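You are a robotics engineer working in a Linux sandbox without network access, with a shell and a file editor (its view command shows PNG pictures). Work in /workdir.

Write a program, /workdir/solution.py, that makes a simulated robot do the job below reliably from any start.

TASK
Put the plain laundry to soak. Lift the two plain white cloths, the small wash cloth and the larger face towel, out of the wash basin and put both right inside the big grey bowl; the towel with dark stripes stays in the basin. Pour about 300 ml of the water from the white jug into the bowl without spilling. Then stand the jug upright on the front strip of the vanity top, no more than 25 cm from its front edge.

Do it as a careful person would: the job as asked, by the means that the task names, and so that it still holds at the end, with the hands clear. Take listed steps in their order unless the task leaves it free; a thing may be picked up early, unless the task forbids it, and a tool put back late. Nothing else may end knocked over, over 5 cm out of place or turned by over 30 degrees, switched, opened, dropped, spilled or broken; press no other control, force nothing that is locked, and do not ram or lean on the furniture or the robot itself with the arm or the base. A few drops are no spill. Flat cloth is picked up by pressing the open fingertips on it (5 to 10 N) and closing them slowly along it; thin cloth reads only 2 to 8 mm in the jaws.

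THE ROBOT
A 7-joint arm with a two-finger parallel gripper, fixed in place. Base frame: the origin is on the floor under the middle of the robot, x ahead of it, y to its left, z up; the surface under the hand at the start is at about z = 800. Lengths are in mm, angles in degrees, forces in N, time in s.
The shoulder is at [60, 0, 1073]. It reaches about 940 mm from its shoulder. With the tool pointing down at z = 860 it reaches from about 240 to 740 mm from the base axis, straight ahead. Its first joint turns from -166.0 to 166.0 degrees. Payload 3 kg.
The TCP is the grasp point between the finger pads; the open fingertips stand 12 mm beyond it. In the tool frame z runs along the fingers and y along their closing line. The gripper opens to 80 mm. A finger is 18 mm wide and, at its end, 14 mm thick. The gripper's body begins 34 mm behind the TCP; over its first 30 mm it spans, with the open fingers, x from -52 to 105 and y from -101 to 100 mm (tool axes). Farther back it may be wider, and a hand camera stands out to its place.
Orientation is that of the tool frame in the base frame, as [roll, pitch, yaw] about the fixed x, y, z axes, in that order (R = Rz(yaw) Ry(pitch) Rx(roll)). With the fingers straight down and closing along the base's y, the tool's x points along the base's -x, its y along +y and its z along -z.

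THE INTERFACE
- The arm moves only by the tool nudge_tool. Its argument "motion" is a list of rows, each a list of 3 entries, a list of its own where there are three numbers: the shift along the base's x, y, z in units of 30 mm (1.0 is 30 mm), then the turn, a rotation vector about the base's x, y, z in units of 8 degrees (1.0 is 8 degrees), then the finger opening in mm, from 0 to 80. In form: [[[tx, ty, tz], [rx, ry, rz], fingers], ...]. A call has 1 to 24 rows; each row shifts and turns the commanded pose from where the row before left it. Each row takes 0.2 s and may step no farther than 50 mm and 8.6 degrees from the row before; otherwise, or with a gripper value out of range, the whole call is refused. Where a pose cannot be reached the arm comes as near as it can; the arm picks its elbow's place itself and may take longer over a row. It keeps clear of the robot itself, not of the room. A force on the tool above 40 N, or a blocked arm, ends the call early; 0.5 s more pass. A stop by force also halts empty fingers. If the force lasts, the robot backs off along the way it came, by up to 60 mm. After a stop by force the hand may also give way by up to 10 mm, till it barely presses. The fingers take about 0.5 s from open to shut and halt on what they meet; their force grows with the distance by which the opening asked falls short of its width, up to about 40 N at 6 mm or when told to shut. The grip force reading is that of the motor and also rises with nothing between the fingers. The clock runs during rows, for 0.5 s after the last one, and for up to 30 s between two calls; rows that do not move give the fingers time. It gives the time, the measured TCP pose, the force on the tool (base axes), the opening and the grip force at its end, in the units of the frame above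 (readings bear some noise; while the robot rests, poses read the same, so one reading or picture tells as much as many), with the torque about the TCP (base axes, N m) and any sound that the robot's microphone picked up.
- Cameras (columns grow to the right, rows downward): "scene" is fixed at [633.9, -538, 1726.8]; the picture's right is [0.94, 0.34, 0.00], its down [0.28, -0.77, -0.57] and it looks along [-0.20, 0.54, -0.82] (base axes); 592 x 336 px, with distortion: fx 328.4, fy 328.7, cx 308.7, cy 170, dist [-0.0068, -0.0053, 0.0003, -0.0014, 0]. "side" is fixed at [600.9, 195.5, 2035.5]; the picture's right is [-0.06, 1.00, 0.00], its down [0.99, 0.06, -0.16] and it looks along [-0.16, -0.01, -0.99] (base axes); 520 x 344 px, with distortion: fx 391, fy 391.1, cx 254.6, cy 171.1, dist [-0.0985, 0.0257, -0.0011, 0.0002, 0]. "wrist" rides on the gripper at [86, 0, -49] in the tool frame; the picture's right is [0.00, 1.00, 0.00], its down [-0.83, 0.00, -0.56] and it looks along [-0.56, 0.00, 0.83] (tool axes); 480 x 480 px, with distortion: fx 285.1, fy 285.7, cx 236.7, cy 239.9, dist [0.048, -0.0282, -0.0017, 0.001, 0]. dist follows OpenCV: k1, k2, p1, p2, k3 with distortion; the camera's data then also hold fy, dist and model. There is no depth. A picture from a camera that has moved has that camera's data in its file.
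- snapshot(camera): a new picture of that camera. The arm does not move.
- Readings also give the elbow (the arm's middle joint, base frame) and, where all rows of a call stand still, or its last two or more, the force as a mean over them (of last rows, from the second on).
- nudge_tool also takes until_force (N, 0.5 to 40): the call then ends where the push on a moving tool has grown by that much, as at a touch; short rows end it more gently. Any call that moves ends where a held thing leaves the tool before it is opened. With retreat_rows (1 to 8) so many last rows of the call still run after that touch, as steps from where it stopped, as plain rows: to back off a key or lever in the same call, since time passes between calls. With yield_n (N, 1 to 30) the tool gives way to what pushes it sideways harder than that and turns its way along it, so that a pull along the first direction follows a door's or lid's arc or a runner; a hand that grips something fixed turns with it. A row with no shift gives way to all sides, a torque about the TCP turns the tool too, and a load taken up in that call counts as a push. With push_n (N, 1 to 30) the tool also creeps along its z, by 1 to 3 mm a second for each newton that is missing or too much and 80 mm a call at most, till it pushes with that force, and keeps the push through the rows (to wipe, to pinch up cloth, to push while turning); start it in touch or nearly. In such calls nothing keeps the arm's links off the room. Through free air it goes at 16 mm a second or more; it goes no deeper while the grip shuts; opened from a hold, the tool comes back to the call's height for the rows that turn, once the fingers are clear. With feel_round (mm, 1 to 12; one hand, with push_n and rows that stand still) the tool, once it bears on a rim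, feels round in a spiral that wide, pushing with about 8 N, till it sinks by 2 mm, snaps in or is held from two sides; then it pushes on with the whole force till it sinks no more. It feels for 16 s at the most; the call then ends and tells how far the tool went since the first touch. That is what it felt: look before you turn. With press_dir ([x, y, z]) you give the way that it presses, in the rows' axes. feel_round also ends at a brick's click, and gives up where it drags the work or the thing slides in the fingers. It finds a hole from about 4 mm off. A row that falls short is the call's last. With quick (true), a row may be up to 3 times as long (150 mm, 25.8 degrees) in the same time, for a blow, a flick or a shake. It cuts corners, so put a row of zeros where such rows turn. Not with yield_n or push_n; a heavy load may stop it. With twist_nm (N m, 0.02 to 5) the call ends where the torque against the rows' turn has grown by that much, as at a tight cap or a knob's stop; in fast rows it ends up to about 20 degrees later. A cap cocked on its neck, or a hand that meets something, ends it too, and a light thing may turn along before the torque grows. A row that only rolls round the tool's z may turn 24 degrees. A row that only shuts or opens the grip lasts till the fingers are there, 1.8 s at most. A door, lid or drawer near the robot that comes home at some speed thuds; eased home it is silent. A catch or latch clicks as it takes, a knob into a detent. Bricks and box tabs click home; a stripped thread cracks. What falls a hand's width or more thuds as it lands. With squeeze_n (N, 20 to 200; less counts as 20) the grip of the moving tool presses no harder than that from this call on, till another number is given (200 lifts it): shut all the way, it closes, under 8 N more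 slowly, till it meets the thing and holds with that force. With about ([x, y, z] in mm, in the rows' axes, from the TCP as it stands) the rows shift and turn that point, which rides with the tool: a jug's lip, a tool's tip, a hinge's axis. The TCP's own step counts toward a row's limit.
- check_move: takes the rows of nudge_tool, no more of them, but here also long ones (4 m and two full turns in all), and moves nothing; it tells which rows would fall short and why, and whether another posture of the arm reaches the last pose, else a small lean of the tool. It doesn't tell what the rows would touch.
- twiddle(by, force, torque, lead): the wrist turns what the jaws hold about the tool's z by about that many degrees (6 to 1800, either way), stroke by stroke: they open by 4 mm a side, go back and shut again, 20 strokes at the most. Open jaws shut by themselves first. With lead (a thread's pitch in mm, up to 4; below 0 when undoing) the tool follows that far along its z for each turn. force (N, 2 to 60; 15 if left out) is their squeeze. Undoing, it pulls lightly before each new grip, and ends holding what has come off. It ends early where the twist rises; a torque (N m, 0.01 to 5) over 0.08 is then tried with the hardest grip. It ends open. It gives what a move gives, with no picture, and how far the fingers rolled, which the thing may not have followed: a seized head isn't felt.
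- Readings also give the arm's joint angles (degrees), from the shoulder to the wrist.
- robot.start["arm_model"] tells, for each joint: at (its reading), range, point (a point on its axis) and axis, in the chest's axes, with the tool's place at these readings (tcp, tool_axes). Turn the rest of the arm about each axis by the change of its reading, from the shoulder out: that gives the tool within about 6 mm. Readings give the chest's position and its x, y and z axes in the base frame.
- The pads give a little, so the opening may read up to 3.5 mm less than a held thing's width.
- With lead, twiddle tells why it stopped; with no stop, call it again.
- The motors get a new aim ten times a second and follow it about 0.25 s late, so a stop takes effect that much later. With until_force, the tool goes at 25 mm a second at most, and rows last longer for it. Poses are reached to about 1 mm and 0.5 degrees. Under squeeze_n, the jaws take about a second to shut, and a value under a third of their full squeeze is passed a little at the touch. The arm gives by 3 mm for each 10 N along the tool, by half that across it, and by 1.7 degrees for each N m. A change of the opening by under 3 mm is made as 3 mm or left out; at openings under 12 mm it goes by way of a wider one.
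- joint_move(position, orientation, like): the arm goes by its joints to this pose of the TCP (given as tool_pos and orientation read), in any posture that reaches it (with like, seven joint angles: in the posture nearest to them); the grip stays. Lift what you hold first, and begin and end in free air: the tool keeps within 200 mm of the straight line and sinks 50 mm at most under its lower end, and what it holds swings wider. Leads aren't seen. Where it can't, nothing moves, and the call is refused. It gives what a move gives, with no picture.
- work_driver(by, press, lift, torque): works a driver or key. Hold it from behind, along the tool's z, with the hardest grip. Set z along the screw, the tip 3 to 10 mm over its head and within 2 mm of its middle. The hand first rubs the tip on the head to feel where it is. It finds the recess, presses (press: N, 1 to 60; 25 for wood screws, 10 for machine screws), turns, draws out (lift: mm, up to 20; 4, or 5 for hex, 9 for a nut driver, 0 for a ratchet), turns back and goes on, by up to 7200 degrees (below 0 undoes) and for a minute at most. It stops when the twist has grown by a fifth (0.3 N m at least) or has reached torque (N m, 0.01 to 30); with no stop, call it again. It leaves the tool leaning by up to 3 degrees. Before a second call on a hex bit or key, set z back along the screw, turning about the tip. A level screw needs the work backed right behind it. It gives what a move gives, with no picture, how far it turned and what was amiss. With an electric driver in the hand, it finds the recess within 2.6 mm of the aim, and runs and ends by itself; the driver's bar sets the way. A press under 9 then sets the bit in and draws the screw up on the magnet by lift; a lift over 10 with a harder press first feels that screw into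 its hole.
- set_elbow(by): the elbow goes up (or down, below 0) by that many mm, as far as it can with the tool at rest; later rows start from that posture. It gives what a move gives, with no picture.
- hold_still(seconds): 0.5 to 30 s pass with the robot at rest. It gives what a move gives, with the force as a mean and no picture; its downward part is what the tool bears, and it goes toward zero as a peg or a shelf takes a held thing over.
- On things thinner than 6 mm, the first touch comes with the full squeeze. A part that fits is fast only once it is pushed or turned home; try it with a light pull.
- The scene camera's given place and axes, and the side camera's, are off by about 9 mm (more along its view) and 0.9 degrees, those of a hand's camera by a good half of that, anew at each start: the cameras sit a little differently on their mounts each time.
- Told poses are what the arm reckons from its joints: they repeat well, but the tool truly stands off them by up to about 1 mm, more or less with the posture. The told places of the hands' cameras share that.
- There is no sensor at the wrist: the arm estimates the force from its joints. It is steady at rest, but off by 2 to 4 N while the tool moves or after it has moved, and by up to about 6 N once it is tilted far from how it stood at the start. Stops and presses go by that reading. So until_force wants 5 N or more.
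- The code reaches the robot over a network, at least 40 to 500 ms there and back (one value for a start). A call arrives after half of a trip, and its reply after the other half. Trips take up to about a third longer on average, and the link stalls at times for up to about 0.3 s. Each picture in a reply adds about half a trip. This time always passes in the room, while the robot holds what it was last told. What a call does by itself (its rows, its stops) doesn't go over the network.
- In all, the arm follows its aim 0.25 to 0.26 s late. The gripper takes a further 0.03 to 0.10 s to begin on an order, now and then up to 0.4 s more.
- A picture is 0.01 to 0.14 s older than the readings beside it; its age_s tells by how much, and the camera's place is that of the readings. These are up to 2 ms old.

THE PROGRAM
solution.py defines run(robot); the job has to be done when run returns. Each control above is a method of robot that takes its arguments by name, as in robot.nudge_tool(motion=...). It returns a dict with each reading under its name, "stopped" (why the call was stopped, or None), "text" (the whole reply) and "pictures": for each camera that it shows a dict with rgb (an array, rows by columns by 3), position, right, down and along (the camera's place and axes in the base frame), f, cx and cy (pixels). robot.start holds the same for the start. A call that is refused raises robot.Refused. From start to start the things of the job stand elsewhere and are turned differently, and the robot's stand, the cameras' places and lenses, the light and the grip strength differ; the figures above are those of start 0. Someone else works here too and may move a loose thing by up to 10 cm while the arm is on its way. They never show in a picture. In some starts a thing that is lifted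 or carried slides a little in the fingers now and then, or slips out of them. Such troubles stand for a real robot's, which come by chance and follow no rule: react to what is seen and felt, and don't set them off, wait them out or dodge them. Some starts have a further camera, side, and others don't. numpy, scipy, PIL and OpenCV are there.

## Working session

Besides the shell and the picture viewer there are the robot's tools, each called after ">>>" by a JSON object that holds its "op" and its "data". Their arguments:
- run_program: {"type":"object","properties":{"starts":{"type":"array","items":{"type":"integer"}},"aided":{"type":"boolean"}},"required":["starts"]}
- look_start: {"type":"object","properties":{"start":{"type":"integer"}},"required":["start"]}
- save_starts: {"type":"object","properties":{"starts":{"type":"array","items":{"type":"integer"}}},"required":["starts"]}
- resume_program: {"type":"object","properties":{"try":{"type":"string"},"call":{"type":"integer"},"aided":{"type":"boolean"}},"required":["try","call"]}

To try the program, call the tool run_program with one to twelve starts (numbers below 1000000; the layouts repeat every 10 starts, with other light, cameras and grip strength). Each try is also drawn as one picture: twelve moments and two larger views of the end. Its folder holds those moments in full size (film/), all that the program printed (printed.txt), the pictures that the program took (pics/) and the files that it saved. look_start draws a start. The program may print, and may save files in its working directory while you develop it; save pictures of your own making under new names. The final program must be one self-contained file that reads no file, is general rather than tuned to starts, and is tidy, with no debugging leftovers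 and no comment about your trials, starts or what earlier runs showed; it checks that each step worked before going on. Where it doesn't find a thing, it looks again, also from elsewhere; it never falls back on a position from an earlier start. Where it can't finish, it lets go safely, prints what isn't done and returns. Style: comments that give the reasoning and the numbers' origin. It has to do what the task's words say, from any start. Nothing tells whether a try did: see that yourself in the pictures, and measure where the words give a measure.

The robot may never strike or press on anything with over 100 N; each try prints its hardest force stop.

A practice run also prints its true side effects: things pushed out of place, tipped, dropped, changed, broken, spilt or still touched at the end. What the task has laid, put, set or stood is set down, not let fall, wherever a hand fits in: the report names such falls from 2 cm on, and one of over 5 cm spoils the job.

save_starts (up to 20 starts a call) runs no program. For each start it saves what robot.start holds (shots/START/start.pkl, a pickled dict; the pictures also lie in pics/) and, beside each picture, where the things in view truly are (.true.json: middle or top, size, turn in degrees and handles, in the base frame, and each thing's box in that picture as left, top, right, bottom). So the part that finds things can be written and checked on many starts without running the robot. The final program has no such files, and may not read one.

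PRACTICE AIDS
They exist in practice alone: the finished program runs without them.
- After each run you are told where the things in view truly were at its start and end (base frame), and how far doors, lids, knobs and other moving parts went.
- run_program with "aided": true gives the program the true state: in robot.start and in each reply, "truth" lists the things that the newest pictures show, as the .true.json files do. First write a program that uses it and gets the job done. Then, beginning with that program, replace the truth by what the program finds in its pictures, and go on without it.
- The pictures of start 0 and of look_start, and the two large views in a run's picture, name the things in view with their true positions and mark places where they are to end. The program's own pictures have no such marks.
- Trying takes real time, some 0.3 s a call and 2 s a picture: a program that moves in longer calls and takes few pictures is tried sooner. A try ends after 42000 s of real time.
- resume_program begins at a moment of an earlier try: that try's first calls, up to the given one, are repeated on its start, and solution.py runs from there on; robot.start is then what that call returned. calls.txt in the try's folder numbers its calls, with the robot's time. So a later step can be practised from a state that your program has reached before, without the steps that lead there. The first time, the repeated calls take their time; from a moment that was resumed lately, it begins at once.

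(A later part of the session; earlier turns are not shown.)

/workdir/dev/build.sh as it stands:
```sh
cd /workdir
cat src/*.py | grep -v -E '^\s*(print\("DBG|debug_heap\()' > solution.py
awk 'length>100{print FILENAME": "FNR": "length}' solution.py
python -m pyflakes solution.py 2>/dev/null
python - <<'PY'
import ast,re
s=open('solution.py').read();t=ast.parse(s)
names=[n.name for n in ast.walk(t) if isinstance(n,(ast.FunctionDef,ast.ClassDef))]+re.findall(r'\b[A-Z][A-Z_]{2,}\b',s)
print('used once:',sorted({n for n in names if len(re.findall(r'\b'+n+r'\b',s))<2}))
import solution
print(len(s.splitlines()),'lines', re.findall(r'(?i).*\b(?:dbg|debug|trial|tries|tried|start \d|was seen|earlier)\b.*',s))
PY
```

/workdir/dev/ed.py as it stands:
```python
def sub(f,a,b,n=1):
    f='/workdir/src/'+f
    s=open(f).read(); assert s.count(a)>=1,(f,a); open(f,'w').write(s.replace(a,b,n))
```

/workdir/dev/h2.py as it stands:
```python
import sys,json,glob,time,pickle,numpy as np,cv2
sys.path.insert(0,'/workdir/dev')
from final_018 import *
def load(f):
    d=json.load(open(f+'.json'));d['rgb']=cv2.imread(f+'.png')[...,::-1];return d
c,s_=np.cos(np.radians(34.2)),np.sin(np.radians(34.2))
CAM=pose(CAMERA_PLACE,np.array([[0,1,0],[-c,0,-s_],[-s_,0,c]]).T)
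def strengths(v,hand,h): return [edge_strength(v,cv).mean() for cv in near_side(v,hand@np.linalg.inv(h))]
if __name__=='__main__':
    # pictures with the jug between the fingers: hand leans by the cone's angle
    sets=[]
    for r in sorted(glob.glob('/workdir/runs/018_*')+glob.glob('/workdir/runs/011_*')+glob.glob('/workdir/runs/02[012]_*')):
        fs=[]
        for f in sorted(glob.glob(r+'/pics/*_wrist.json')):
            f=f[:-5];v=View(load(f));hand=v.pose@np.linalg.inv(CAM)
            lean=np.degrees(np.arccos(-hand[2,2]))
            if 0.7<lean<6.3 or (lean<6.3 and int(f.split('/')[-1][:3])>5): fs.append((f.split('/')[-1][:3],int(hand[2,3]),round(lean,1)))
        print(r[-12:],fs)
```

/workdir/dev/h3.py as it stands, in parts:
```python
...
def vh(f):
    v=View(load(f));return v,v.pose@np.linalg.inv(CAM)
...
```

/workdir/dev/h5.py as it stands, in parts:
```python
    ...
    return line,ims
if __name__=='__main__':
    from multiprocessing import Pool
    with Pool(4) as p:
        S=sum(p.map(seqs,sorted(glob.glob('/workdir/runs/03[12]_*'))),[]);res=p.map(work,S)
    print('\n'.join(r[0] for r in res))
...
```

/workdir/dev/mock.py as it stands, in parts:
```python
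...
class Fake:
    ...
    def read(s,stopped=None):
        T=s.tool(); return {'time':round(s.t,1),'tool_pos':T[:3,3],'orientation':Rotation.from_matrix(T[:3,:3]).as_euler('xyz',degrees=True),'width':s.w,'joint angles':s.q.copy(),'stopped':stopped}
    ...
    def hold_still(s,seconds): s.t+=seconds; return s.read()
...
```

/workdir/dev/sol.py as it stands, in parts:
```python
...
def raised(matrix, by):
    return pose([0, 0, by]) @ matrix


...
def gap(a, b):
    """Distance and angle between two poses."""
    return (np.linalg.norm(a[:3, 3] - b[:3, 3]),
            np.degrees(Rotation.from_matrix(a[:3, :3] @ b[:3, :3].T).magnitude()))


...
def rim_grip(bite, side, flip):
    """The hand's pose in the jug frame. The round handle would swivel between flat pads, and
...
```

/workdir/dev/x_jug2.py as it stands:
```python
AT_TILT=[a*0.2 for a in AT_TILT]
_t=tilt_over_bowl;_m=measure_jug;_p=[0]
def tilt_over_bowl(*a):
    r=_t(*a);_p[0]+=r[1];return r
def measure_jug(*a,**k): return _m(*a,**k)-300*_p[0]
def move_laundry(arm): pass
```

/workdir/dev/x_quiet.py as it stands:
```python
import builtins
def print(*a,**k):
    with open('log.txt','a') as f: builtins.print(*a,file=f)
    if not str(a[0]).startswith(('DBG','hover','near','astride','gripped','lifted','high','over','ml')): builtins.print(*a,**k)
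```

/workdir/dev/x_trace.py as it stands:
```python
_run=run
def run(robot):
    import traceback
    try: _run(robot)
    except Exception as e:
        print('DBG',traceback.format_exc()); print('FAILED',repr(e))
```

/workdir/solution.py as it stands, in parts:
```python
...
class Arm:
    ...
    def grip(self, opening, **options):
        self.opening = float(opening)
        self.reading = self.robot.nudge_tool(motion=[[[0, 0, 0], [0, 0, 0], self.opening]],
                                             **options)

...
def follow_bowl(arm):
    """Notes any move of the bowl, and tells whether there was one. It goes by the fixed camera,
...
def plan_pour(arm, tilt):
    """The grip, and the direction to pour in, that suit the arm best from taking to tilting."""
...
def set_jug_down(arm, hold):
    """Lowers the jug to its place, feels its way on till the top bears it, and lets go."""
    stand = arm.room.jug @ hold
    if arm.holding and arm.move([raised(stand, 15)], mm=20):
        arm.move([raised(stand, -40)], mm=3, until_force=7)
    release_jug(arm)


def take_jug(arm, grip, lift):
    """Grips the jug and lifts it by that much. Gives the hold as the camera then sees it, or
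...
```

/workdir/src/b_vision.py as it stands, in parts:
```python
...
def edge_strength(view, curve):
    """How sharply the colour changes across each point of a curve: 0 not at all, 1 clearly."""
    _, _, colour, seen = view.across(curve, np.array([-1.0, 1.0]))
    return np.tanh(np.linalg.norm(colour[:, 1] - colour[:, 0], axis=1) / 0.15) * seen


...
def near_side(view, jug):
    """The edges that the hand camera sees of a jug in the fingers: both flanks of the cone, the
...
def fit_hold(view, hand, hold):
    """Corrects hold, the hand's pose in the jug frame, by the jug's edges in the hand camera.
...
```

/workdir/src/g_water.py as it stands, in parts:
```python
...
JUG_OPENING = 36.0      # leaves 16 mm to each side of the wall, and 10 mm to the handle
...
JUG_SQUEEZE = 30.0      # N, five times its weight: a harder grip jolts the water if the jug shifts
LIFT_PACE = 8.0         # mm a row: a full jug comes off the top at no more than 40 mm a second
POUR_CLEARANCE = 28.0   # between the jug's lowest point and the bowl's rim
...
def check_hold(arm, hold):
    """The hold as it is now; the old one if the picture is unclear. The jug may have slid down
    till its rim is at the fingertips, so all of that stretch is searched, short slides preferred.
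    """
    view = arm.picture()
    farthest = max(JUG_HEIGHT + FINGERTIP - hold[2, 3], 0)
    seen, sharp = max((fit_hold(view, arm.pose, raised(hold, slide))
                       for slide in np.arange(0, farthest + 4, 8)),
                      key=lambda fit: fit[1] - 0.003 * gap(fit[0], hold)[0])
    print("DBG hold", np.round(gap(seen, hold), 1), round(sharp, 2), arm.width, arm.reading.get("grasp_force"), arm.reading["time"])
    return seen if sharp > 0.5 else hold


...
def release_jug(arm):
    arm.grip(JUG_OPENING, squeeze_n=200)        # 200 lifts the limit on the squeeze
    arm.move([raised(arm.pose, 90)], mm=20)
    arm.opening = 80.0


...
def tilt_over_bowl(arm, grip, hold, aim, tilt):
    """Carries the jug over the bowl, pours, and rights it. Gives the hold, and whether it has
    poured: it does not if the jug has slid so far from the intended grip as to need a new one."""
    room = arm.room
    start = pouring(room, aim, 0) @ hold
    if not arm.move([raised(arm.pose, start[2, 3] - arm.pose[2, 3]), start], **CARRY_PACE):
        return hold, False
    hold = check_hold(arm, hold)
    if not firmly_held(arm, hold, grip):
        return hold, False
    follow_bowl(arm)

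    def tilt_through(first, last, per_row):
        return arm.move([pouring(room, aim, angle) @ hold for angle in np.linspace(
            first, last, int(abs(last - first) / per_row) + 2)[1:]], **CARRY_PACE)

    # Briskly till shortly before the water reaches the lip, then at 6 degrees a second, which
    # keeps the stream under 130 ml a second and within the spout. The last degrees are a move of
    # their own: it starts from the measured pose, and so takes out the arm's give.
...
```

View /workdir/view/m.png

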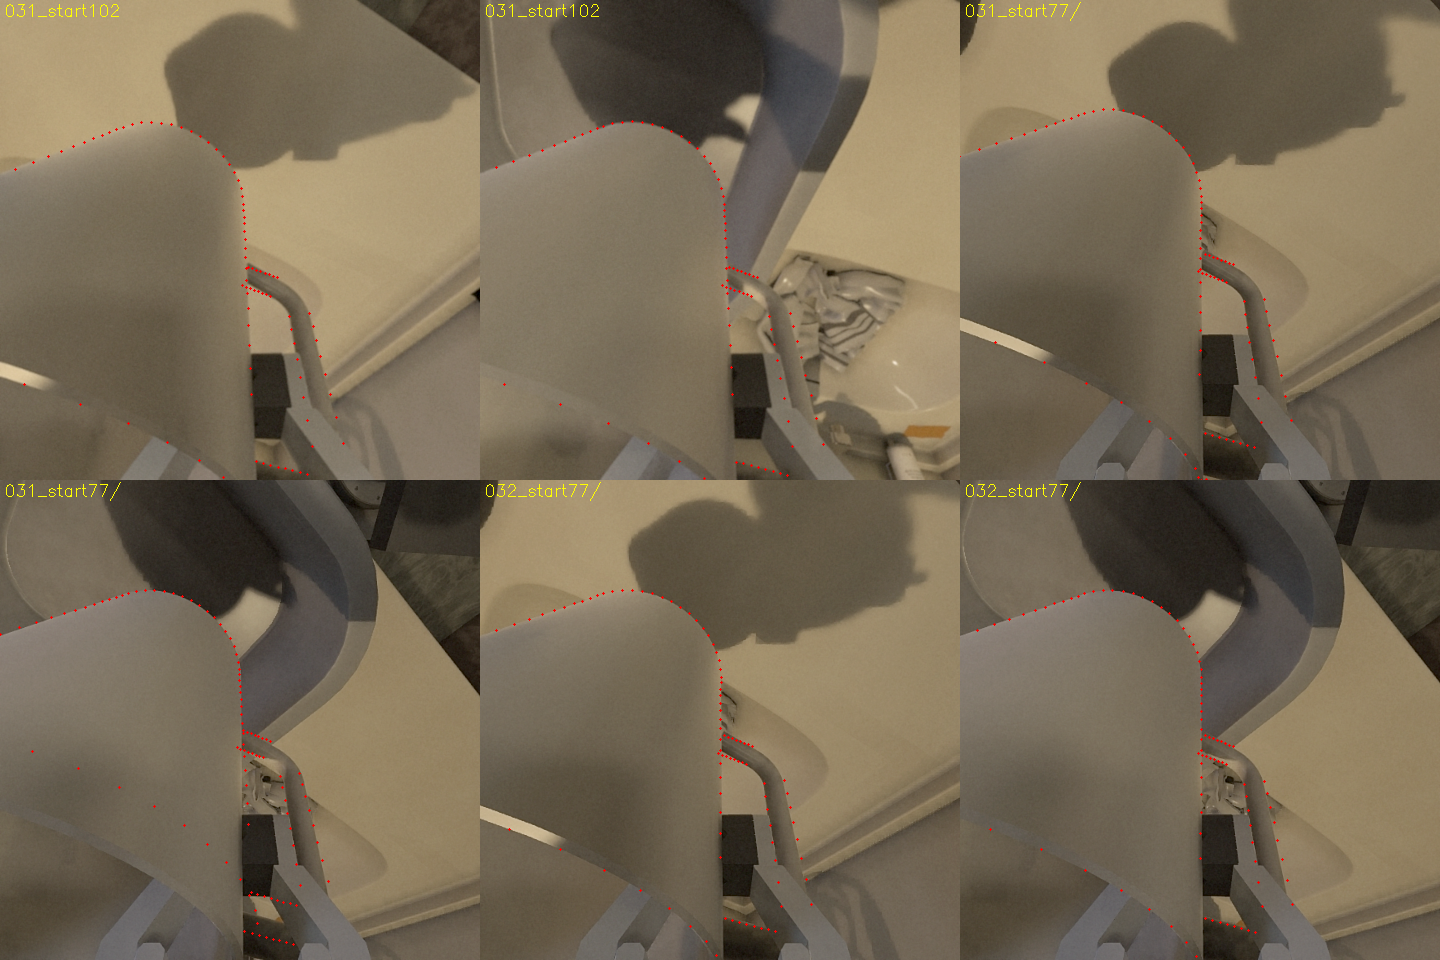

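```bash
cd /workdir/dev && cat > h6.py <<'E'
from h5 import *
import h3,pickle,os
def cands(seq):
    v,hand=vh(seq[0]);best=(-1,)
    for b,s,fl in product(sol.JUG_BITES,(1,-1),(1,-1)):
        g=h=sol.rim_grip(b,s,fl)
        for _ in range(3): h,sc=sol.fit_hold(v,hand,h)
        sc2=sc-0.006*sol.gap(h,g)[0]
        if sc2>best[0]: best=(sc2,h,sc)
    h=best[1];out=[]
    for f in seq[1:]:
        v,hand=vh(f);rows=[]
        for s in np.arange(0,157-h[2,3]+4,8):
            x,_=sol.fit_hold(v,hand,sol.raised(h,s))
            rows.append((x[2,3]-h[2,3],sol.gap(x,h)[0],[sol.edge_strength(v,c) for c in sol.near_side(v,hand@np.linalg.inv(x))]))
        out.append((f[14:26]+f[-9:-6],rows))
    return out
if __name__=='__main__':
    from multiprocessing import Pool
    if not os.path.exists('h6.pkl'):
        with Pool(4) as p:
            S=sum(p.map(seqs,sorted(glob.glob('/workdir/runs/03[12]_*'))),[])+h3.SEQS
            pickle.dump(sum(p.map(cands,S),[]),open('h6.pkl','wb'))
    D=pickle.load(open('h6.pkl','rb'))
    W={'even':[1]*10,'nobar':[1,1,1,1,0,0,1,1,1,1],'rim3':[1,1,1,3,0,0,1,1,1,1],'rim5':[1,1,2,5,0,0,1,1,1,1],'rim5bar':[1,1,2,5,.5,.5,1,1,1,1]}
    R={}
    for n,w in W.items():
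        R[n]=[]
        for name,rows in D:
            d=np.array([r[0] for r in rows]);raw=np.array([np.average([e.mean() for e in r[2]],weights=w) for r in rows]);sc=raw-0.003*np.array([r[1] for r in rows]);k=sc.argmax()
            m=[sc[k]-sc[abs(d-d[k])>t].max() if (abs(d-d[k])>t).any() else 1 for t in (4,12)]
            R[n].append((d[k],raw[k],*m))
        a=np.array(R[n]);print(n,len(a),'sharp',np.percentile(a[:,1],[0,5,50]),'m4',np.percentile(a[:,2],[0,5,20,50]),'m12',np.percentile(a[:,3],[0,5,20,50]))
    for i,(name,_) in enumerate(D):
        ds=[R[n][i][0] for n in W]
        if np.ptp(ds)>2 or max(ds)>12: print(name,[f'{R[n][i][0]:.1f}/{R[n][i][2]:.2f}' for n in W])
E
python h6.py
```

```text
even 143 sharp [0.57 0.58 0.78] m4 [0.01 0.03 0.08 0.17] m12 [0.05 0.08 0.15 0.19]
nobar 143 sharp [0.59 0.62 0.75] m4 [0.   0.02 0.08 0.13] m12 [0.07 0.09 0.12 0.16]
rim3 143 sharp [0.52 0.55 0.69] m4 [0.   0.02 0.08 0.14] m12 [0.06 0.09 0.13 0.17]
rim5 143 sharp [0.5  0.52 0.67] m4 [0.   0.02 0.08 0.15] m12 [0.05 0.09 0.13 0.18]
rim5bar 143 sharp [0.49 0.51 0.68] m4 [0.   0.02 0.1  0.17] m12 [0.04 0.08 0.14 0.19]
031_start102041 ['-1.0/0.06', '-1.0/0.02', '-1.0/0.00', '5.4/0.00', '-1.0/0.01']
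031_start102051 ['-1.0/0.05', '-1.0/0.00', '5.5/0.00', '5.5/0.00', '-1.0/0.02']
031_start77/042 ['6.1/0.01', '-0.0/0.03', '-0.0/0.02', '-0.0/0.02', '-0.0/0.01']
031_start77/051 ['5.1/0.05', '5.1/0.02', '0.1/0.00', '0.1/0.01', '5.1/0.00']
032_start100040 ['27.3/0.24', '27.4/0.19', '27.3/0.25', '27.3/0.28', '27.3/0.29']
032_start100072 ['11.5/0.25', '12.8/0.18', '12.8/0.22', '12.8/0.27', '12.8/0.26']
032_start102043 ['-0.3/0.03', '5.5/0.00', '-0.3/0.01', '-0.3/0.02', '-0.3/0.03']
032_start77/042 ['6.2/0.01', '-1.5/0.03', '-1.5/0.02', '-1.5/0.02', '-1.5/0.01']
032_start77/050 ['4.0/0.04', '4.0/0.02', '-1.3/0.04', '-1.3/0.08', '-1.3/0.06']
018_start102124 ['0.3/0.03', '6.6/0.01', '0.3/0.00', '0.3/0.01', '0.3/0.02']
018_start102134 ['-0.5/0.01', '6.8/0.02', '6.8/0.01', '6.8/0.00', '-0.5/0.01']
020_start103105 ['22.8/0.28', '22.8/0.26', '22.8/0.28', '22.8/0.27', '22.8/0.28']
020_start103108 ['23.0/0.24', '23.0/0.24', '23.0/0.27', '22.6/0.28', '22.6/0.28']
021_start103105 ['21.1/0.19', '21.1/0.13', '21.1/0.16', '21.1/0.18', '21.1/0.20']
022_start105098 ['28.2/0.28', '28.2/0.28', '28.2/0.27', '28.2/0.26', '28.2/0.26']
```

```bash
cd /workdir/dev && python - <<'E'
from ed import sub
sub('g_water.py','fit[1] - 0.003 * gap','fit[1] - 0.006 * gap')
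sub('g_water.py','''        return hold, False
    follow_bowl(arm)

''','''        return hold, False
    arm.grip(0, squeeze_n=FULL_SQUEEZE)         # tilted, the jug's weight twists it on the pads
    follow_bowl(arm)

''')
sub('g_water.py','''    arm.grip(JUG_OPENING, squeeze_n=200)        # 200 lifts the limit on the squeeze
''','''    arm.grip(JUG_OPENING, squeeze_n=FULL_SQUEEZE)
''')
sub('g_water.py','''LIFT_PACE = 8.0 ''','''FULL_SQUEEZE = 200.0    # this value lifts the limit
LIFT_PACE = 8.0 ''')
E
cd /workdir && (cat src/*.py dev/x_dbg.py dev/x_quiet.py; sed 's/a\*0.2/a*0.64/' dev/x_jug2.py; cat dev/x_trace.py) > solution.py && python -c "import solution"
```

```text
(no output)
```

>>> {"op": "run_program", "data": {"starts": [23,77,100,102,78,71], "aided": false}}

```text
start 23: the program ran to its end; ended at 125 s after 72 calls; force stops 0; side effects: none; picture: runs/033_start23/film.png
truly, at the start (base frame, mm): small wash cloth middle [781.0, 86.0, 719.0], its own corners [[754.0, -20.0, 762.0], [825.0, 35.0, 726.0], [767.0, 195.0, 698.0], [802.0, 200.0, 697.0]], 26% lying open; soaking bowl middle [468.0, -234.0, 878.0], turned -88.0 degrees; white face towel middle [769.0, 134.0, 725.0], its own corners [[874.0, 188.0, 760.0], [776.0, 203.0, 709.0], [633.0, 109.0, 722.0], [646.0, 171.0, 715.0]], 21% lying open; white jug middle [361.0, 166.0, 876.0], turned 91.0 degrees; front strip of the vanity top top [409.0, 14.0, 803.0], turned -88.0 degrees; dryer plug middle [585.0, 607.0, 1255.0], turned 2.0 degrees
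truly, at the end (base frame, mm): small wash cloth middle [781.0, 86.0, 719.0], its own corners [[754.0, -20.0, 762.0], [825.0, 35.0, 726.0], [767.0, 195.0, 698.0], [802.0, 200.0, 697.0]], 26% lying open; soaking bowl middle [468.0, -234.0, 878.0], turned -88.0 degrees; white face towel middle [769.0, 134.0, 725.0], its own corners [[874.0, 188.0, 760.0], [776.0, 203.0, 709.0], [633.0, 109.0, 722.0], [646.0, 171.0, 715.0]], 21% lying open; white jug middle [397.0, 166.0, 876.0], turned 89.0 degrees; front strip of the vanity top top [409.0, 14.0, 803.0], turned -88.0 degrees
truly, parts that move: dryer switch slides from 0 (shut) to 12 (open) mm: -0 at the start, -0 to -0 on the way, -0 at the end
The plain cloths are in the bowl, and the striped towel is still in the basin.
The jug did not stay firm in the fingers; it is taken anew.
0 of the jug's 403 ml are poured, and it stands 86 mm from the front edge.
298 of the jug's 403 ml are poured, and it stands 123 mm from the front edge.

start 77: the program ran to its end; ended at 129 s after 75 calls; force stops 0; side effects: none; picture: runs/033_start77/film.png
truly, at the start (base frame, mm): small wash cloth middle [393.0, 704.0, 706.0], its own corners [[456.0, 614.0, 749.0], [459.0, 704.0, 714.0], [301.0, 764.0, 686.0], [319.0, 794.0, 684.0]], 26% lying open; soaking bowl middle [433.0, 257.0, 866.0], turned -39.0 degrees; white face towel middle [349.0, 726.0, 713.0], its own corners [[375.0, 841.0, 748.0], [301.0, 776.0, 697.0], [279.0, 606.0, 710.0], [241.0, 656.0, 702.0]], 21% lying open; white jug middle [160.0, 538.0, 863.0], turned 153.0 degrees; front strip of the vanity top top [207.0, 374.0, 791.0], turned -39.0 degrees
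truly, at the end (base frame, mm): small wash cloth middle [393.0, 704.0, 706.0], its own corners [[456.0, 614.0, 749.0], [459.0, 704.0, 714.0], [301.0, 764.0, 686.0], [319.0, 794.0, 684.0]], 26% lying open; soaking bowl middle [433.0, 257.0, 866.0], turned -39.0 degrees; white face towel middle [349.0, 726.0, 713.0], its own corners [[375.0, 841.0, 748.0], [301.0, 776.0, 697.0], [279.0, 606.0, 710.0], [241.0, 656.0, 702.0]], 21% lying open; white jug middle [93.0, 455.0, 863.0], turned 152.0 degrees; front strip of the vanity top top [207.0, 374.0, 791.0], turned -39.0 degrees
truly, parts that move: tap lever turns from 0 (shut) to 25 (open) degrees: -0 at the start, -0 to -0 on the way, -0 at the end
The plain cloths are in the bowl, and the striped towel is still in the basin.
The jug did not stay firm in the fingers; it is taken anew.
-4 of the jug's 391 ml are poured, and it stands 229 mm from the front edge.
300 of the jug's 391 ml are poured, and it stands 124 mm from the front edge.

start 100: the program ran to its end; ended at 105 s after 55 calls; force stops 0; side effects: none; picture: runs/033_start100/film.png
truly, at the start (base frame, mm): small wash cloth middle [757.0, 257.0, 718.0], its own corners [[728.0, 151.0, 761.0], [799.0, 206.0, 726.0], [744.0, 366.0, 698.0], [779.0, 371.0, 696.0]], 26% lying open; soaking bowl middle [438.0, -58.0, 878.0], turned -89.0 degrees; white face towel middle [745.0, 305.0, 725.0], its own corners [[851.0, 358.0, 760.0], [753.0, 374.0, 709.0], [608.0, 283.0, 722.0], [623.0, 344.0, 714.0]], 21% lying open; white jug middle [416.0, 364.0, 875.0], turned -131.0 degrees; front strip of the vanity top top [383.0, 191.0, 803.0], turned -89.0 degrees
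truly, at the end (base frame, mm): small wash cloth middle [757.0, 257.0, 718.0], its own corners [[728.0, 151.0, 761.0], [799.0, 206.0, 726.0], [744.0, 366.0, 698.0], [779.0, 371.0, 696.0]], 26% lying open; soaking bowl middle [438.0, -58.0, 878.0], turned -89.0 degrees; white face towel middle [745.0, 305.0, 725.0], its own corners [[851.0, 358.0, 760.0], [753.0, 374.0, 709.0], [608.0, 283.0, 722.0], [623.0, 344.0, 714.0]], 21% lying open; white jug middle [363.0, 362.0, 875.0], turned -129.0 degrees; front strip of the vanity top top [383.0, 191.0, 803.0], turned -89.0 degrees
The plain cloths are in the bowl, and the striped towel is still in the basin.
296 of the jug's 409 ml are poured, and it stands 126 mm from the front edge.

start 102: the program ran to its end; ended at 106 s after 54 calls; force stops 0; side effects: none; picture: runs/033_start102/film.png
truly, at the start (base frame, mm): small wash cloth middle [852.0, 84.0, 715.0], its own corners [[814.0, -19.0, 758.0], [890.0, 29.0, 723.0], [849.0, 194.0, 695.0], [884.0, 196.0, 693.0]], 26% lying open; soaking bowl middle [507.0, -202.0, 875.0], turned -94.0 degrees; white face towel middle [845.0, 133.0, 722.0], its own corners [[955.0, 176.0, 757.0], [859.0, 201.0, 706.0], [707.0, 122.0, 719.0], [726.0, 182.0, 711.0]], 21% lying open; white jug middle [527.0, 242.0, 872.0], turned 90.0 degrees; front strip of the vanity top top [475.0, 50.0, 800.0], turned -94.0 degrees
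truly, at the end (base frame, mm): small wash cloth middle [852.0, 84.0, 715.0], its own corners [[814.0, -19.0, 758.0], [890.0, 29.0, 723.0], [849.0, 194.0, 695.0], [884.0, 196.0, 693.0]], 26% lying open; soaking bowl middle [507.0, -202.0, 875.0], turned -94.0 degrees; white face towel middle [845.0, 133.0, 722.0], its own corners [[955.0, 176.0, 757.0], [859.0, 201.0, 706.0], [707.0, 122.0, 719.0], [726.0, 182.0, 711.0]], 21% lying open; white jug middle [482.0, 245.0, 872.0], turned 90.0 degrees; front strip of the vanity top top [475.0, 50.0, 800.0], turned -94.0 degrees
The plain cloths are in the bowl, and the striped towel is still in the basin.
306 of the jug's 385 ml are poured, and it stands 124 mm from the front edge.

start 78: the program ran to its end; ended at 101 s after 55 calls; force stops 0; side effects: none; picture: runs/033_start78/film.png
truly, at the start (base frame, mm): small wash cloth middle [759.0, 149.0, 712.0], its own corners [[728.0, 44.0, 755.0], [800.0, 96.0, 720.0], [749.0, 258.0, 692.0], [784.0, 262.0, 690.0]], 26% lying open; soaking bowl middle [433.0, -159.0, 872.0], turned -90.0 degrees; white face towel middle [749.0, 197.0, 719.0], its own corners [[856.0, 247.0, 754.0], [759.0, 266.0, 703.0], [612.0, 178.0, 716.0], [628.0, 239.0, 708.0]], 21% lying open; white jug middle [328.0, 252.0, 869.0], turned -28.0 degrees; front strip of the vanity top top [385.0, 92.0, 797.0], turned -90.0 degrees
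truly, at the end (base frame, mm): small wash cloth middle [759.0, 149.0, 712.0], its own corners [[728.0, 44.0, 755.0], [800.0, 96.0, 720.0], [749.0, 258.0, 692.0], [784.0, 262.0, 690.0]], 26% lying open; soaking bowl middle [433.0, -159.0, 872.0], turned -90.0 degrees; white face towel middle [749.0, 197.0, 719.0], its own corners [[856.0, 247.0, 754.0], [759.0, 266.0, 703.0], [612.0, 178.0, 716.0], [628.0, 239.0, 708.0]], 21% lying open; white jug middle [398.0, 252.0, 869.0], turned -28.0 degrees; front strip of the vanity top top [385.0, 92.0, 797.0], turned -90.0 degrees
truly, parts that move: dryer switch slides from 0 (shut) to 12 (open) mm: -0 at the start, -0 to -0 on the way, -0 at the end
The plain cloths are in the bowl, and the striped towel is still in the basin.
302 of the jug's 399 ml are poured, and it stands 126 mm from the front edge.

start 71: the program ran to its end; ended at 110 s after 55 calls; force stops 0; side effects: none; picture: runs/033_start71/film.png
truly, at the start (base frame, mm): small wash cloth middle [675.0, -417.0, 725.0], its own corners [[582.0, -475.0, 768.0], [671.0, -483.0, 733.0], [739.0, -328.0, 705.0], [769.0, -348.0, 703.0]], 26% lying open; soaking bowl middle [227.0, -433.0, 885.0], turned -132.0 degrees; white face towel middle [700.0, -374.0, 732.0], its own corners [[813.0, -407.0, 767.0], [752.0, -329.0, 716.0], [583.0, -298.0, 729.0], [635.0, -262.0, 721.0]], 21% lying open; white jug middle [380.0, -173.0, 882.0], turned -106.0 degrees; front strip of the vanity top top [355.0, -213.0, 810.0], turned -132.0 degrees
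truly, at the end (base frame, mm): small wash cloth middle [675.0, -417.0, 725.0], its own corners [[582.0, -475.0, 768.0], [671.0, -483.0, 733.0], [739.0, -328.0, 705.0], [769.0, -348.0, 703.0]], 26% lying open; soaking bowl middle [227.0, -433.0, 885.0], turned -132.0 degrees; white face towel middle [700.0, -374.0, 732.0], its own corners [[813.0, -407.0, 767.0], [752.0, -329.0, 716.0], [583.0, -298.0, 729.0], [635.0, -262.0, 721.0]], 21% lying open; white jug middle [410.0, -147.0, 882.0], turned -106.0 degrees; front strip of the vanity top top [355.0, -213.0, 810.0], turned -132.0 degrees
The plain cloths are in the bowl, and the striped towel is still in the basin.
304 of the jug's 378 ml are poured, and it stands 125 mm from the front edge.
```

```bash
cd /workdir && bash dev/build.sh && for d in runs/033_*; do echo == $d; grep -E "DBG (hold|down|tilt)|firm|Not done|FAILED" $d/log.txt | cut -c5-64; done; sed -n '/^# Step 3/,/^def move_jug_aside/p' solution.py | sed -n '1,22p;52,112p'
```

```text
used once: ['INTER_CUBIC', 'INTER_NEAREST', 'TM_CCORR']
1477 lines ['            with suppress(self.robot.Refused):      # then it is tried again at the next look', '    # From 10 mm over the rim on, a touch can only mean that the jug is not where it was seen.']
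== runs/033_start100
hold [1.5 0.8] 0.74 4.6 25.7 58.2
hold [1.1 0.6] 0.71 4.6 26.2 64.9
hold [0.4 0.4] 0.78 4.6 43.4 78.9
tilt 46.90564447212118 46.626348013459854 46.44635321278145 
hold [1.  0.3] 0.69 4.6 43.5 82.9
hold [4.9 1.1] 0.73 4.6 43.4 88.9
down 0.6 [0.0, -1.5, -4.1] stopped in row 7: the force on th
== runs/033_start102
hold [1.2 1.3] 0.55 4.6 29.1 57.8
hold [0.9 0.3] 0.55 4.6 28.7 63.0
hold [1.3 0.6] 0.64 4.6 29.1 77.4
tilt 48.29840305161102 48.34686723420044 47.964299335913715 
hold [1.  0.4] 0.55 4.6 29.3 81.9
hold [1.9 0.3] 0.58 4.6 28.9 87.5
down -0.4 [0.0, -0.6, -1.9] stopped in row 7: the force on t
== runs/033_start23
hold [25.6  9.1] 0.9 5.7 20.4 55.9
jug did not stay firm in the fingers; it is taken anew.
down 1.7 [0.2, 0.0, -2.0] stopped in row 7: the force on the
hold [1.  1.3] 0.85 4.6 20.1 84.1
hold [9.8 7.2] 0.79 3.4 20.1 88.8
hold [0.4 1.2] 0.82 3.4 20.0 101.9
tilt 47.25472846712487 47.44350724534281 46.29030761328942 1
hold [0.8 0.3] 0.81 3.4 19.6 105.5
hold [0.5 0.3] 0.87 3.4 19.9 109.6
down 0.8 [-0.2, -0.6, -2.0] stopped in row 8: the force on t
== runs/033_start71
hold [2.6 1. ] 0.78 4.6 34.5 62.6
hold [0.2 0.4] 0.75 4.6 34.5 68.2
hold [0.6 0.2] 0.84 4.6 33.9 82.0
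tilt 48.64510381359408 48.51181789040871 48.37270737312591 8
hold [0.5 0.1] 0.75 4.6 34.2 86.3
hold [0.8 0.2] 0.8 4.6 33.9 92.0
down 1.3 [1.0, 1.0, -2.3] stopped in row 7: the force on the
== runs/033_start77
hold [19.5  3.3] 0.68 4.7 21.9 54.4
jug did not stay firm in the fingers; it is taken anew.
down 2.3 [1.5, -0.1, -3.4] stopped in row 7: the force on th
hold [0.9 1.5] 0.65 4.7 22.0 85.7
hold [4.6 1.8] 0.71 4.7 22.2 90.0
hold [0.9 0.9] 0.67 4.5 22.4 102.7
tilt 47.951107246671 47.93116391603127 47.98244037619131 102
hold [0.2 0.1] 0.69 4.7 21.9 106.5
hold [1.5 1. ] 0.71 4.7 22.2 110.8
down -0.7 [1.1, 0.0, -3.8] stopped in row 8: the force on th
== runs/033_start78
hold [1.1 1.4] 0.77 4.7 37.2 54.1
hold [0.4 0.5] 0.77 4.7 37.2 60.0
hold [0.2 0.4] 0.82 4.7 37.5 73.1
tilt 47.487119669215026 47.45119139091371 47.12354798751837 
hold [1.  0.4] 0.77 4.7 37.1 77.0
hold [0.3 0.3] 0.78 4.7 36.7 82.6
down 0.2 [-0.6, -0.9, -4.6] stopped in row 7: the force on t
# Step 3: water
# ------------------------------------------------------------------------------------------

WANTED = 300.0
LIP = np.array([JUG_RIM + SPOUT, 0.0, JUG_HEIGHT])
JUG_OPENING = 36.0      # leaves 16 mm to each side of the wall, and 10 mm to the handle
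JUG_BITES = 24.0, 14.0  # 24 leaves 8 mm from rim to hand; 14 lets the hand overhang the bowl
JUG_SQUEEZE = 30.0      # N, five times its weight: a harder grip jolts the water if the jug shifts
FULL_SQUEEZE = 200.0    # this value lifts the limit
LIFT_PACE = 8.0         # mm a row: a full jug comes off the top at no more than 40 mm a second
POUR_CLEARANCE = 28.0   # between the jug's lowest point and the bowl's rim
STRIP_MIDDLE = 125.0    # of the 250 mm front strip: jug and handle are then wholly within it
CARRY_PACE = {"mm": 25, "degrees": 5}   # gentle enough for the water to slosh by a few mm only
# The jug's gauge: the millilitres that stay in it at a tilt. They follow from its cone, with the
# water standing 4 to 8 mm over the lip when it stops running.
STAYS, AT_TILT = [0, 66, 132, 208, 343, 600, 1000], [84.0, 77.1, 71.3, 65.3, 58.8, 47.0, 25.0]


def rim_grip(bite, side, flip):
    """The hand's pose in the jug frame. The round handle would swivel between flat pads, and
    the body is too wide for the jaws, so they take the wall from above, beside the handle. There
    the inner finger stays dry, and the weight bears on the pads' faces rather than on friction."""

def check_hold(arm, hold):
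    """The hold as it is now; the old one if the picture is unclear. The jug may have slid down
    till its rim is at the fingertips, so all of that stretch is searched, short slides preferred.
    """
    view = arm.picture()
    farthest = max(JUG_HEIGHT + FINGERTIP - hold[2, 3], 0)
    seen, sharp = max((fit_hold(view, arm.pose, raised(hold, slide))
                       for slide in np.arange(0, farthest + 4, 8)),
                      key=lambda fit: fit[1] - 0.006 * gap(fit[0], hold)[0])
    return seen if sharp > 0.5 else hold


def firmly_held(arm, hold, grip):
    """Whether the pads still lie flat on the wall, and with most of their length under the rim."""
    slid, turned = gap(hold, grip)
    return arm.holding and arm.width < 8 and slid < 15 and turned < 15


def release_jug(arm):
    arm.grip(JUG_OPENING, squeeze_n=FULL_SQUEEZE)
    arm.move([raised(arm.pose, 90)], mm=20)
    arm.opening = 80.0


def set_jug_down(arm, hold):
    """Lowers the jug to its place, feels its way on till the top bears it, and lets go."""
    stand = arm.room.jug @ hold
    if arm.holding and arm.move([raised(stand, 15)], mm=20):
        arm.move([raised(stand, -40)], mm=3, until_force=7)
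    release_jug(arm)


def take_jug(arm, grip, lift):
    """Grips the jug and lifts it by that much. Gives the hold as the camera then sees it, or
    None, with the jug standing and the hand clear, if it was not there or did not stay firm."""
    room = arm.room
    hold, hand = grip, room.jug @ grip
    if not arm.travel(raised(hand, 130)):
        raise GiveUp("there is no free way to the jug")
    foot = spot_jug(arm, arm.picture(), room.jug[:3, 3], 130)
    if foot is None or np.linalg.norm(foot - room.jug[:3, 3]) > 7:
        return None
    arm.opening = JUG_OPENING
    # From 10 mm over the rim on, a touch can only mean that the jug is not where it was seen.
    if (arm.move([raised(hand, max(JUG_BITES) + FINGERTIP + 10)], mm=25)
            and arm.move([hand], until_force=8)):
        hold, sharp = fit_hold(arm.picture(), arm.pose, grip)
        if sharp > 0.4 and gap(hold, grip)[0] < 8:
            arm.grip(0, squeeze_n=JUG_SQUEEZE)
            arm.way_back = [raised(hand, by) for by in (200, 45, -5)]
            lifted = arm.holding and arm.move([raised(hand, lift)], mm=LIFT_PACE)
            hold = check_hold(arm, hold)
            if lifted and firmly_held(arm, hold, grip):
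                return hold
            print("The jug did not stay firm in the fingers; it is taken anew.")
    set_jug_down(arm, hold)
    return None


def stand_jug(arm, hold, abreast):
```

```bash
cd /workdir && grep -rHE "^(lifted|high|over|DBG lifted|DBG grip)" runs/*/log.txt runs/*/printed.txt | grep lifted | cut -c1-90 | head -24
cp solution.py dev/final_b.py
cat > dev/x_force.py <<'E'
JUG_SQUEEZE=200.0
def move_laundry(arm): pass
def pour_water(arm):
    hold=take_jug(arm,plan_pour(arm,0)[0],20)
    print('full force',arm.robot.hold_still(seconds=1.0)['grasp_force'])
    set_jug_down(arm,hold)
E
cat dev/final_b.py dev/x_force.py > solution.py
```

```text
runs/007_start10/log.txt:lifted 58.9 4.8 [-1.8, -1.3, -3.9] [-0.28, -0.25, 0.06]
runs/007_start11/log.txt:lifted 50.2 4.7 [0.1, 0.1, -4.3] [-0.18, 0.07, -0.06]
runs/007_start12/log.txt:lifted 46.7 4.5 [-0.3, -0.1, -5.2] [0.53, -0.27, 0.11]
runs/007_start13/log.txt:lifted 50.0 4.6 [-0.2, -0.5, -4.4] [0.36, -0.19, -0.12]
runs/007_start14/log.txt:lifted 72.2 4.8 [-0.8, 0.9, -5.2] [-0.02, -0.31, -0.14]
runs/007_start15/log.txt:lifted 55.6 4.6 [-0.2, -0.2, -4.7] [0.11, -0.35, 0.12]
runs/007_start17/log.txt:lifted 56.3 4.8 [1.2, 0.3, -5.2] [0.2, 0.15, -0.4]
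runs/007_start18/log.txt:lifted 47.8 4.7 [-0.2, -0.3, -4.6] [-0.04, -0.27, 0.07]
runs/007_start19/log.txt:lifted 51.5 4.6 [-1.5, -1.7, -2.4] [0.4, -0.45, 0.06]
runs/007_start27/log.txt:lifted 55.7 4.6 [-1.4, 0.8, -5.2] [0.07, 0.01, 0.06]
runs/007_start4/log.txt:lifted 65.3 4.6 [-1.1, 1.3, -5.7] [0.03, -0.38, 0.07]
runs/010_start10/log.txt:DBG lifted 76.0 20.8
runs/010_start10/log.txt:DBG lifted 142.1 22.4
runs/010_start12/log.txt:DBG lifted 54.5 17.9
runs/010_start12/log.txt:DBG lifted 108.8 14.0
runs/010_start17/log.txt:DBG lifted 95.5 18.7
runs/010_start17/log.txt:DBG lifted 160.8 18.4
runs/010_start19/log.txt:DBG lifted 57.4 16.8
runs/010_start19/log.txt:DBG lifted 112.0 12.0
runs/011_start20/log.txt:DBG lifted 65.3 16.6
runs/011_start20/log.txt:DBG lifted 114.6 15.1
runs/011_start21/log.txt:DBG lifted 70.6 17.0
runs/011_start23/log.txt:DBG lifted 58.9 18.2
runs/011_start23/log.txt:DBG lifted 105.2 16.3
```

>>> {"op": "run_program", "data": {"starts": [23,77,102], "aided": false}}

```text
start 23: the program ran to its end; ended at 55 s after 34 calls; force stops 0; side effects: none; picture: runs/034_start23/film.png
truly, at the start (base frame, mm): small wash cloth middle [781.0, 86.0, 719.0], its own corners [[754.0, -20.0, 762.0], [825.0, 35.0, 726.0], [767.0, 195.0, 698.0], [802.0, 200.0, 697.0]], 26% lying open; soaking bowl middle [468.0, -234.0, 878.0], turned -88.0 degrees; white face towel middle [769.0, 134.0, 725.0], its own corners [[874.0, 188.0, 760.0], [776.0, 203.0, 709.0], [633.0, 109.0, 722.0], [646.0, 171.0, 715.0]], 21% lying open; white jug middle [361.0, 166.0, 876.0], turned 91.0 degrees; front strip of the vanity top top [409.0, 14.0, 803.0], turned -88.0 degrees; dryer plug middle [585.0, 607.0, 1255.0], turned 2.0 degrees
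truly, at the end (base frame, mm): small wash cloth middle [781.0, 86.0, 719.0], its own corners [[754.0, -20.0, 762.0], [825.0, 35.0, 726.0], [767.0, 195.0, 698.0], [802.0, 200.0, 697.0]], 26% lying open; soaking bowl middle [468.0, -234.0, 878.0], turned -88.0 degrees; white face towel middle [769.0, 134.0, 725.0], its own corners [[874.0, 188.0, 760.0], [776.0, 203.0, 709.0], [633.0, 109.0, 722.0], [646.0, 171.0, 715.0]], 21% lying open; white jug middle [361.0, 166.0, 876.0], turned 91.0 degrees; front strip of the vanity top top [409.0, 14.0, 803.0], turned -88.0 degrees; dryer switch middle [688.0, 541.0, 1188.0], slid to -0.0 (shut 0.0, open 12.0); dryer plug middle [585.0, 607.0, 1255.0], turned 2.0 degrees
truly, parts that move: dryer switch slides from 0 (shut) to 12 (open) mm: -0 at the start, -0 to -0 on the way, -0 at the end
The plain cloths are in the bowl, and the striped towel is still in the basin.
full force 20.2

start 77: the program ran to its end; ended at 44 s after 31 calls; force stops 0; side effects: none; picture: runs/034_start77/film.png
truly, at the start (base frame, mm): small wash cloth middle [393.0, 704.0, 706.0], its own corners [[456.0, 614.0, 749.0], [459.0, 704.0, 714.0], [301.0, 764.0, 686.0], [319.0, 794.0, 684.0]], 26% lying open; soaking bowl middle [433.0, 257.0, 866.0], turned -39.0 degrees; white face towel middle [349.0, 726.0, 713.0], its own corners [[375.0, 841.0, 748.0], [301.0, 776.0, 697.0], [279.0, 606.0, 710.0], [241.0, 656.0, 702.0]], 21% lying open; white jug middle [160.0, 538.0, 863.0], turned 153.0 degrees; front strip of the vanity top top [207.0, 374.0, 791.0], turned -39.0 degrees
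truly, at the end (base frame, mm): small wash cloth middle [393.0, 704.0, 706.0], its own corners [[456.0, 614.0, 749.0], [459.0, 704.0, 714.0], [301.0, 764.0, 686.0], [319.0, 794.0, 684.0]], 26% lying open; soaking bowl middle [433.0, 257.0, 866.0], turned -39.0 degrees; white face towel middle [349.0, 726.0, 713.0], its own corners [[375.0, 841.0, 748.0], [301.0, 776.0, 697.0], [279.0, 606.0, 710.0], [241.0, 656.0, 702.0]], 21% lying open; white jug middle [160.0, 536.0, 863.0], turned 153.0 degrees; front strip of the vanity top top [207.0, 374.0, 791.0], turned -39.0 degrees
truly, parts that move: tap lever turns from 0 (shut) to 25 (open) degrees: -0 at the start, -0 to -0 on the way, -0 at the end; tap swivel turns from -45 (shut) to 45 (open) degrees: 31 at the start, 31 to 31 on the way, 31 at the end
The plain cloths are in the bowl, and the striped towel is still in the basin.
full force 22.5

start 102: the program ran to its end; ended at 55 s after 31 calls; force stops 0; side effects: none; picture: runs/034_start102/film.png
truly, at the start (base frame, mm): small wash cloth middle [852.0, 84.0, 715.0], its own corners [[814.0, -19.0, 758.0], [890.0, 29.0, 723.0], [849.0, 194.0, 695.0], [884.0, 196.0, 693.0]], 26% lying open; soaking bowl middle [507.0, -202.0, 875.0], turned -94.0 degrees; white face towel middle [845.0, 133.0, 722.0], its own corners [[955.0, 176.0, 757.0], [859.0, 201.0, 706.0], [707.0, 122.0, 719.0], [726.0, 182.0, 711.0]], 21% lying open; white jug middle [527.0, 242.0, 872.0], turned 90.0 degrees; front strip of the vanity top top [475.0, 50.0, 800.0], turned -94.0 degrees
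truly, at the end (base frame, mm): small wash cloth middle [852.0, 84.0, 715.0], its own corners [[814.0, -19.0, 758.0], [890.0, 29.0, 723.0], [849.0, 194.0, 695.0], [884.0, 196.0, 693.0]], 26% lying open; soaking bowl middle [507.0, -202.0, 875.0], turned -94.0 degrees; white face towel middle [845.0, 133.0, 722.0], its own corners [[955.0, 176.0, 757.0], [859.0, 201.0, 706.0], [707.0, 122.0, 719.0], [726.0, 182.0, 711.0]], 21% lying open; white jug middle [527.0, 241.0, 872.0], turned 90.0 degrees; front strip of the vanity top top [475.0, 50.0, 800.0], turned -94.0 degrees
The plain cloths are in the bowl, and the striped towel is still in the basin.
full force 28.7
```

```bash
cd /workdir && cp dev/final_b.py solution.py && md5sum solution.py
```

```text
0b1ef648fe9655c7d273eb42e99a367f  solution.py
```

```bash
cd /workdir && md5sum solution.py dev/final_b.py && wc -l solution.py && python -c "import ast;ast.parse(open('solution.py').read())" && grep -n "DBG\|debug" solution.py | head
```

```text
0b1ef648fe9655c7d273eb42e99a367f  solution.py
0b1ef648fe9655c7d273eb42e99a367f  dev/final_b.py
1477 solution.py
```

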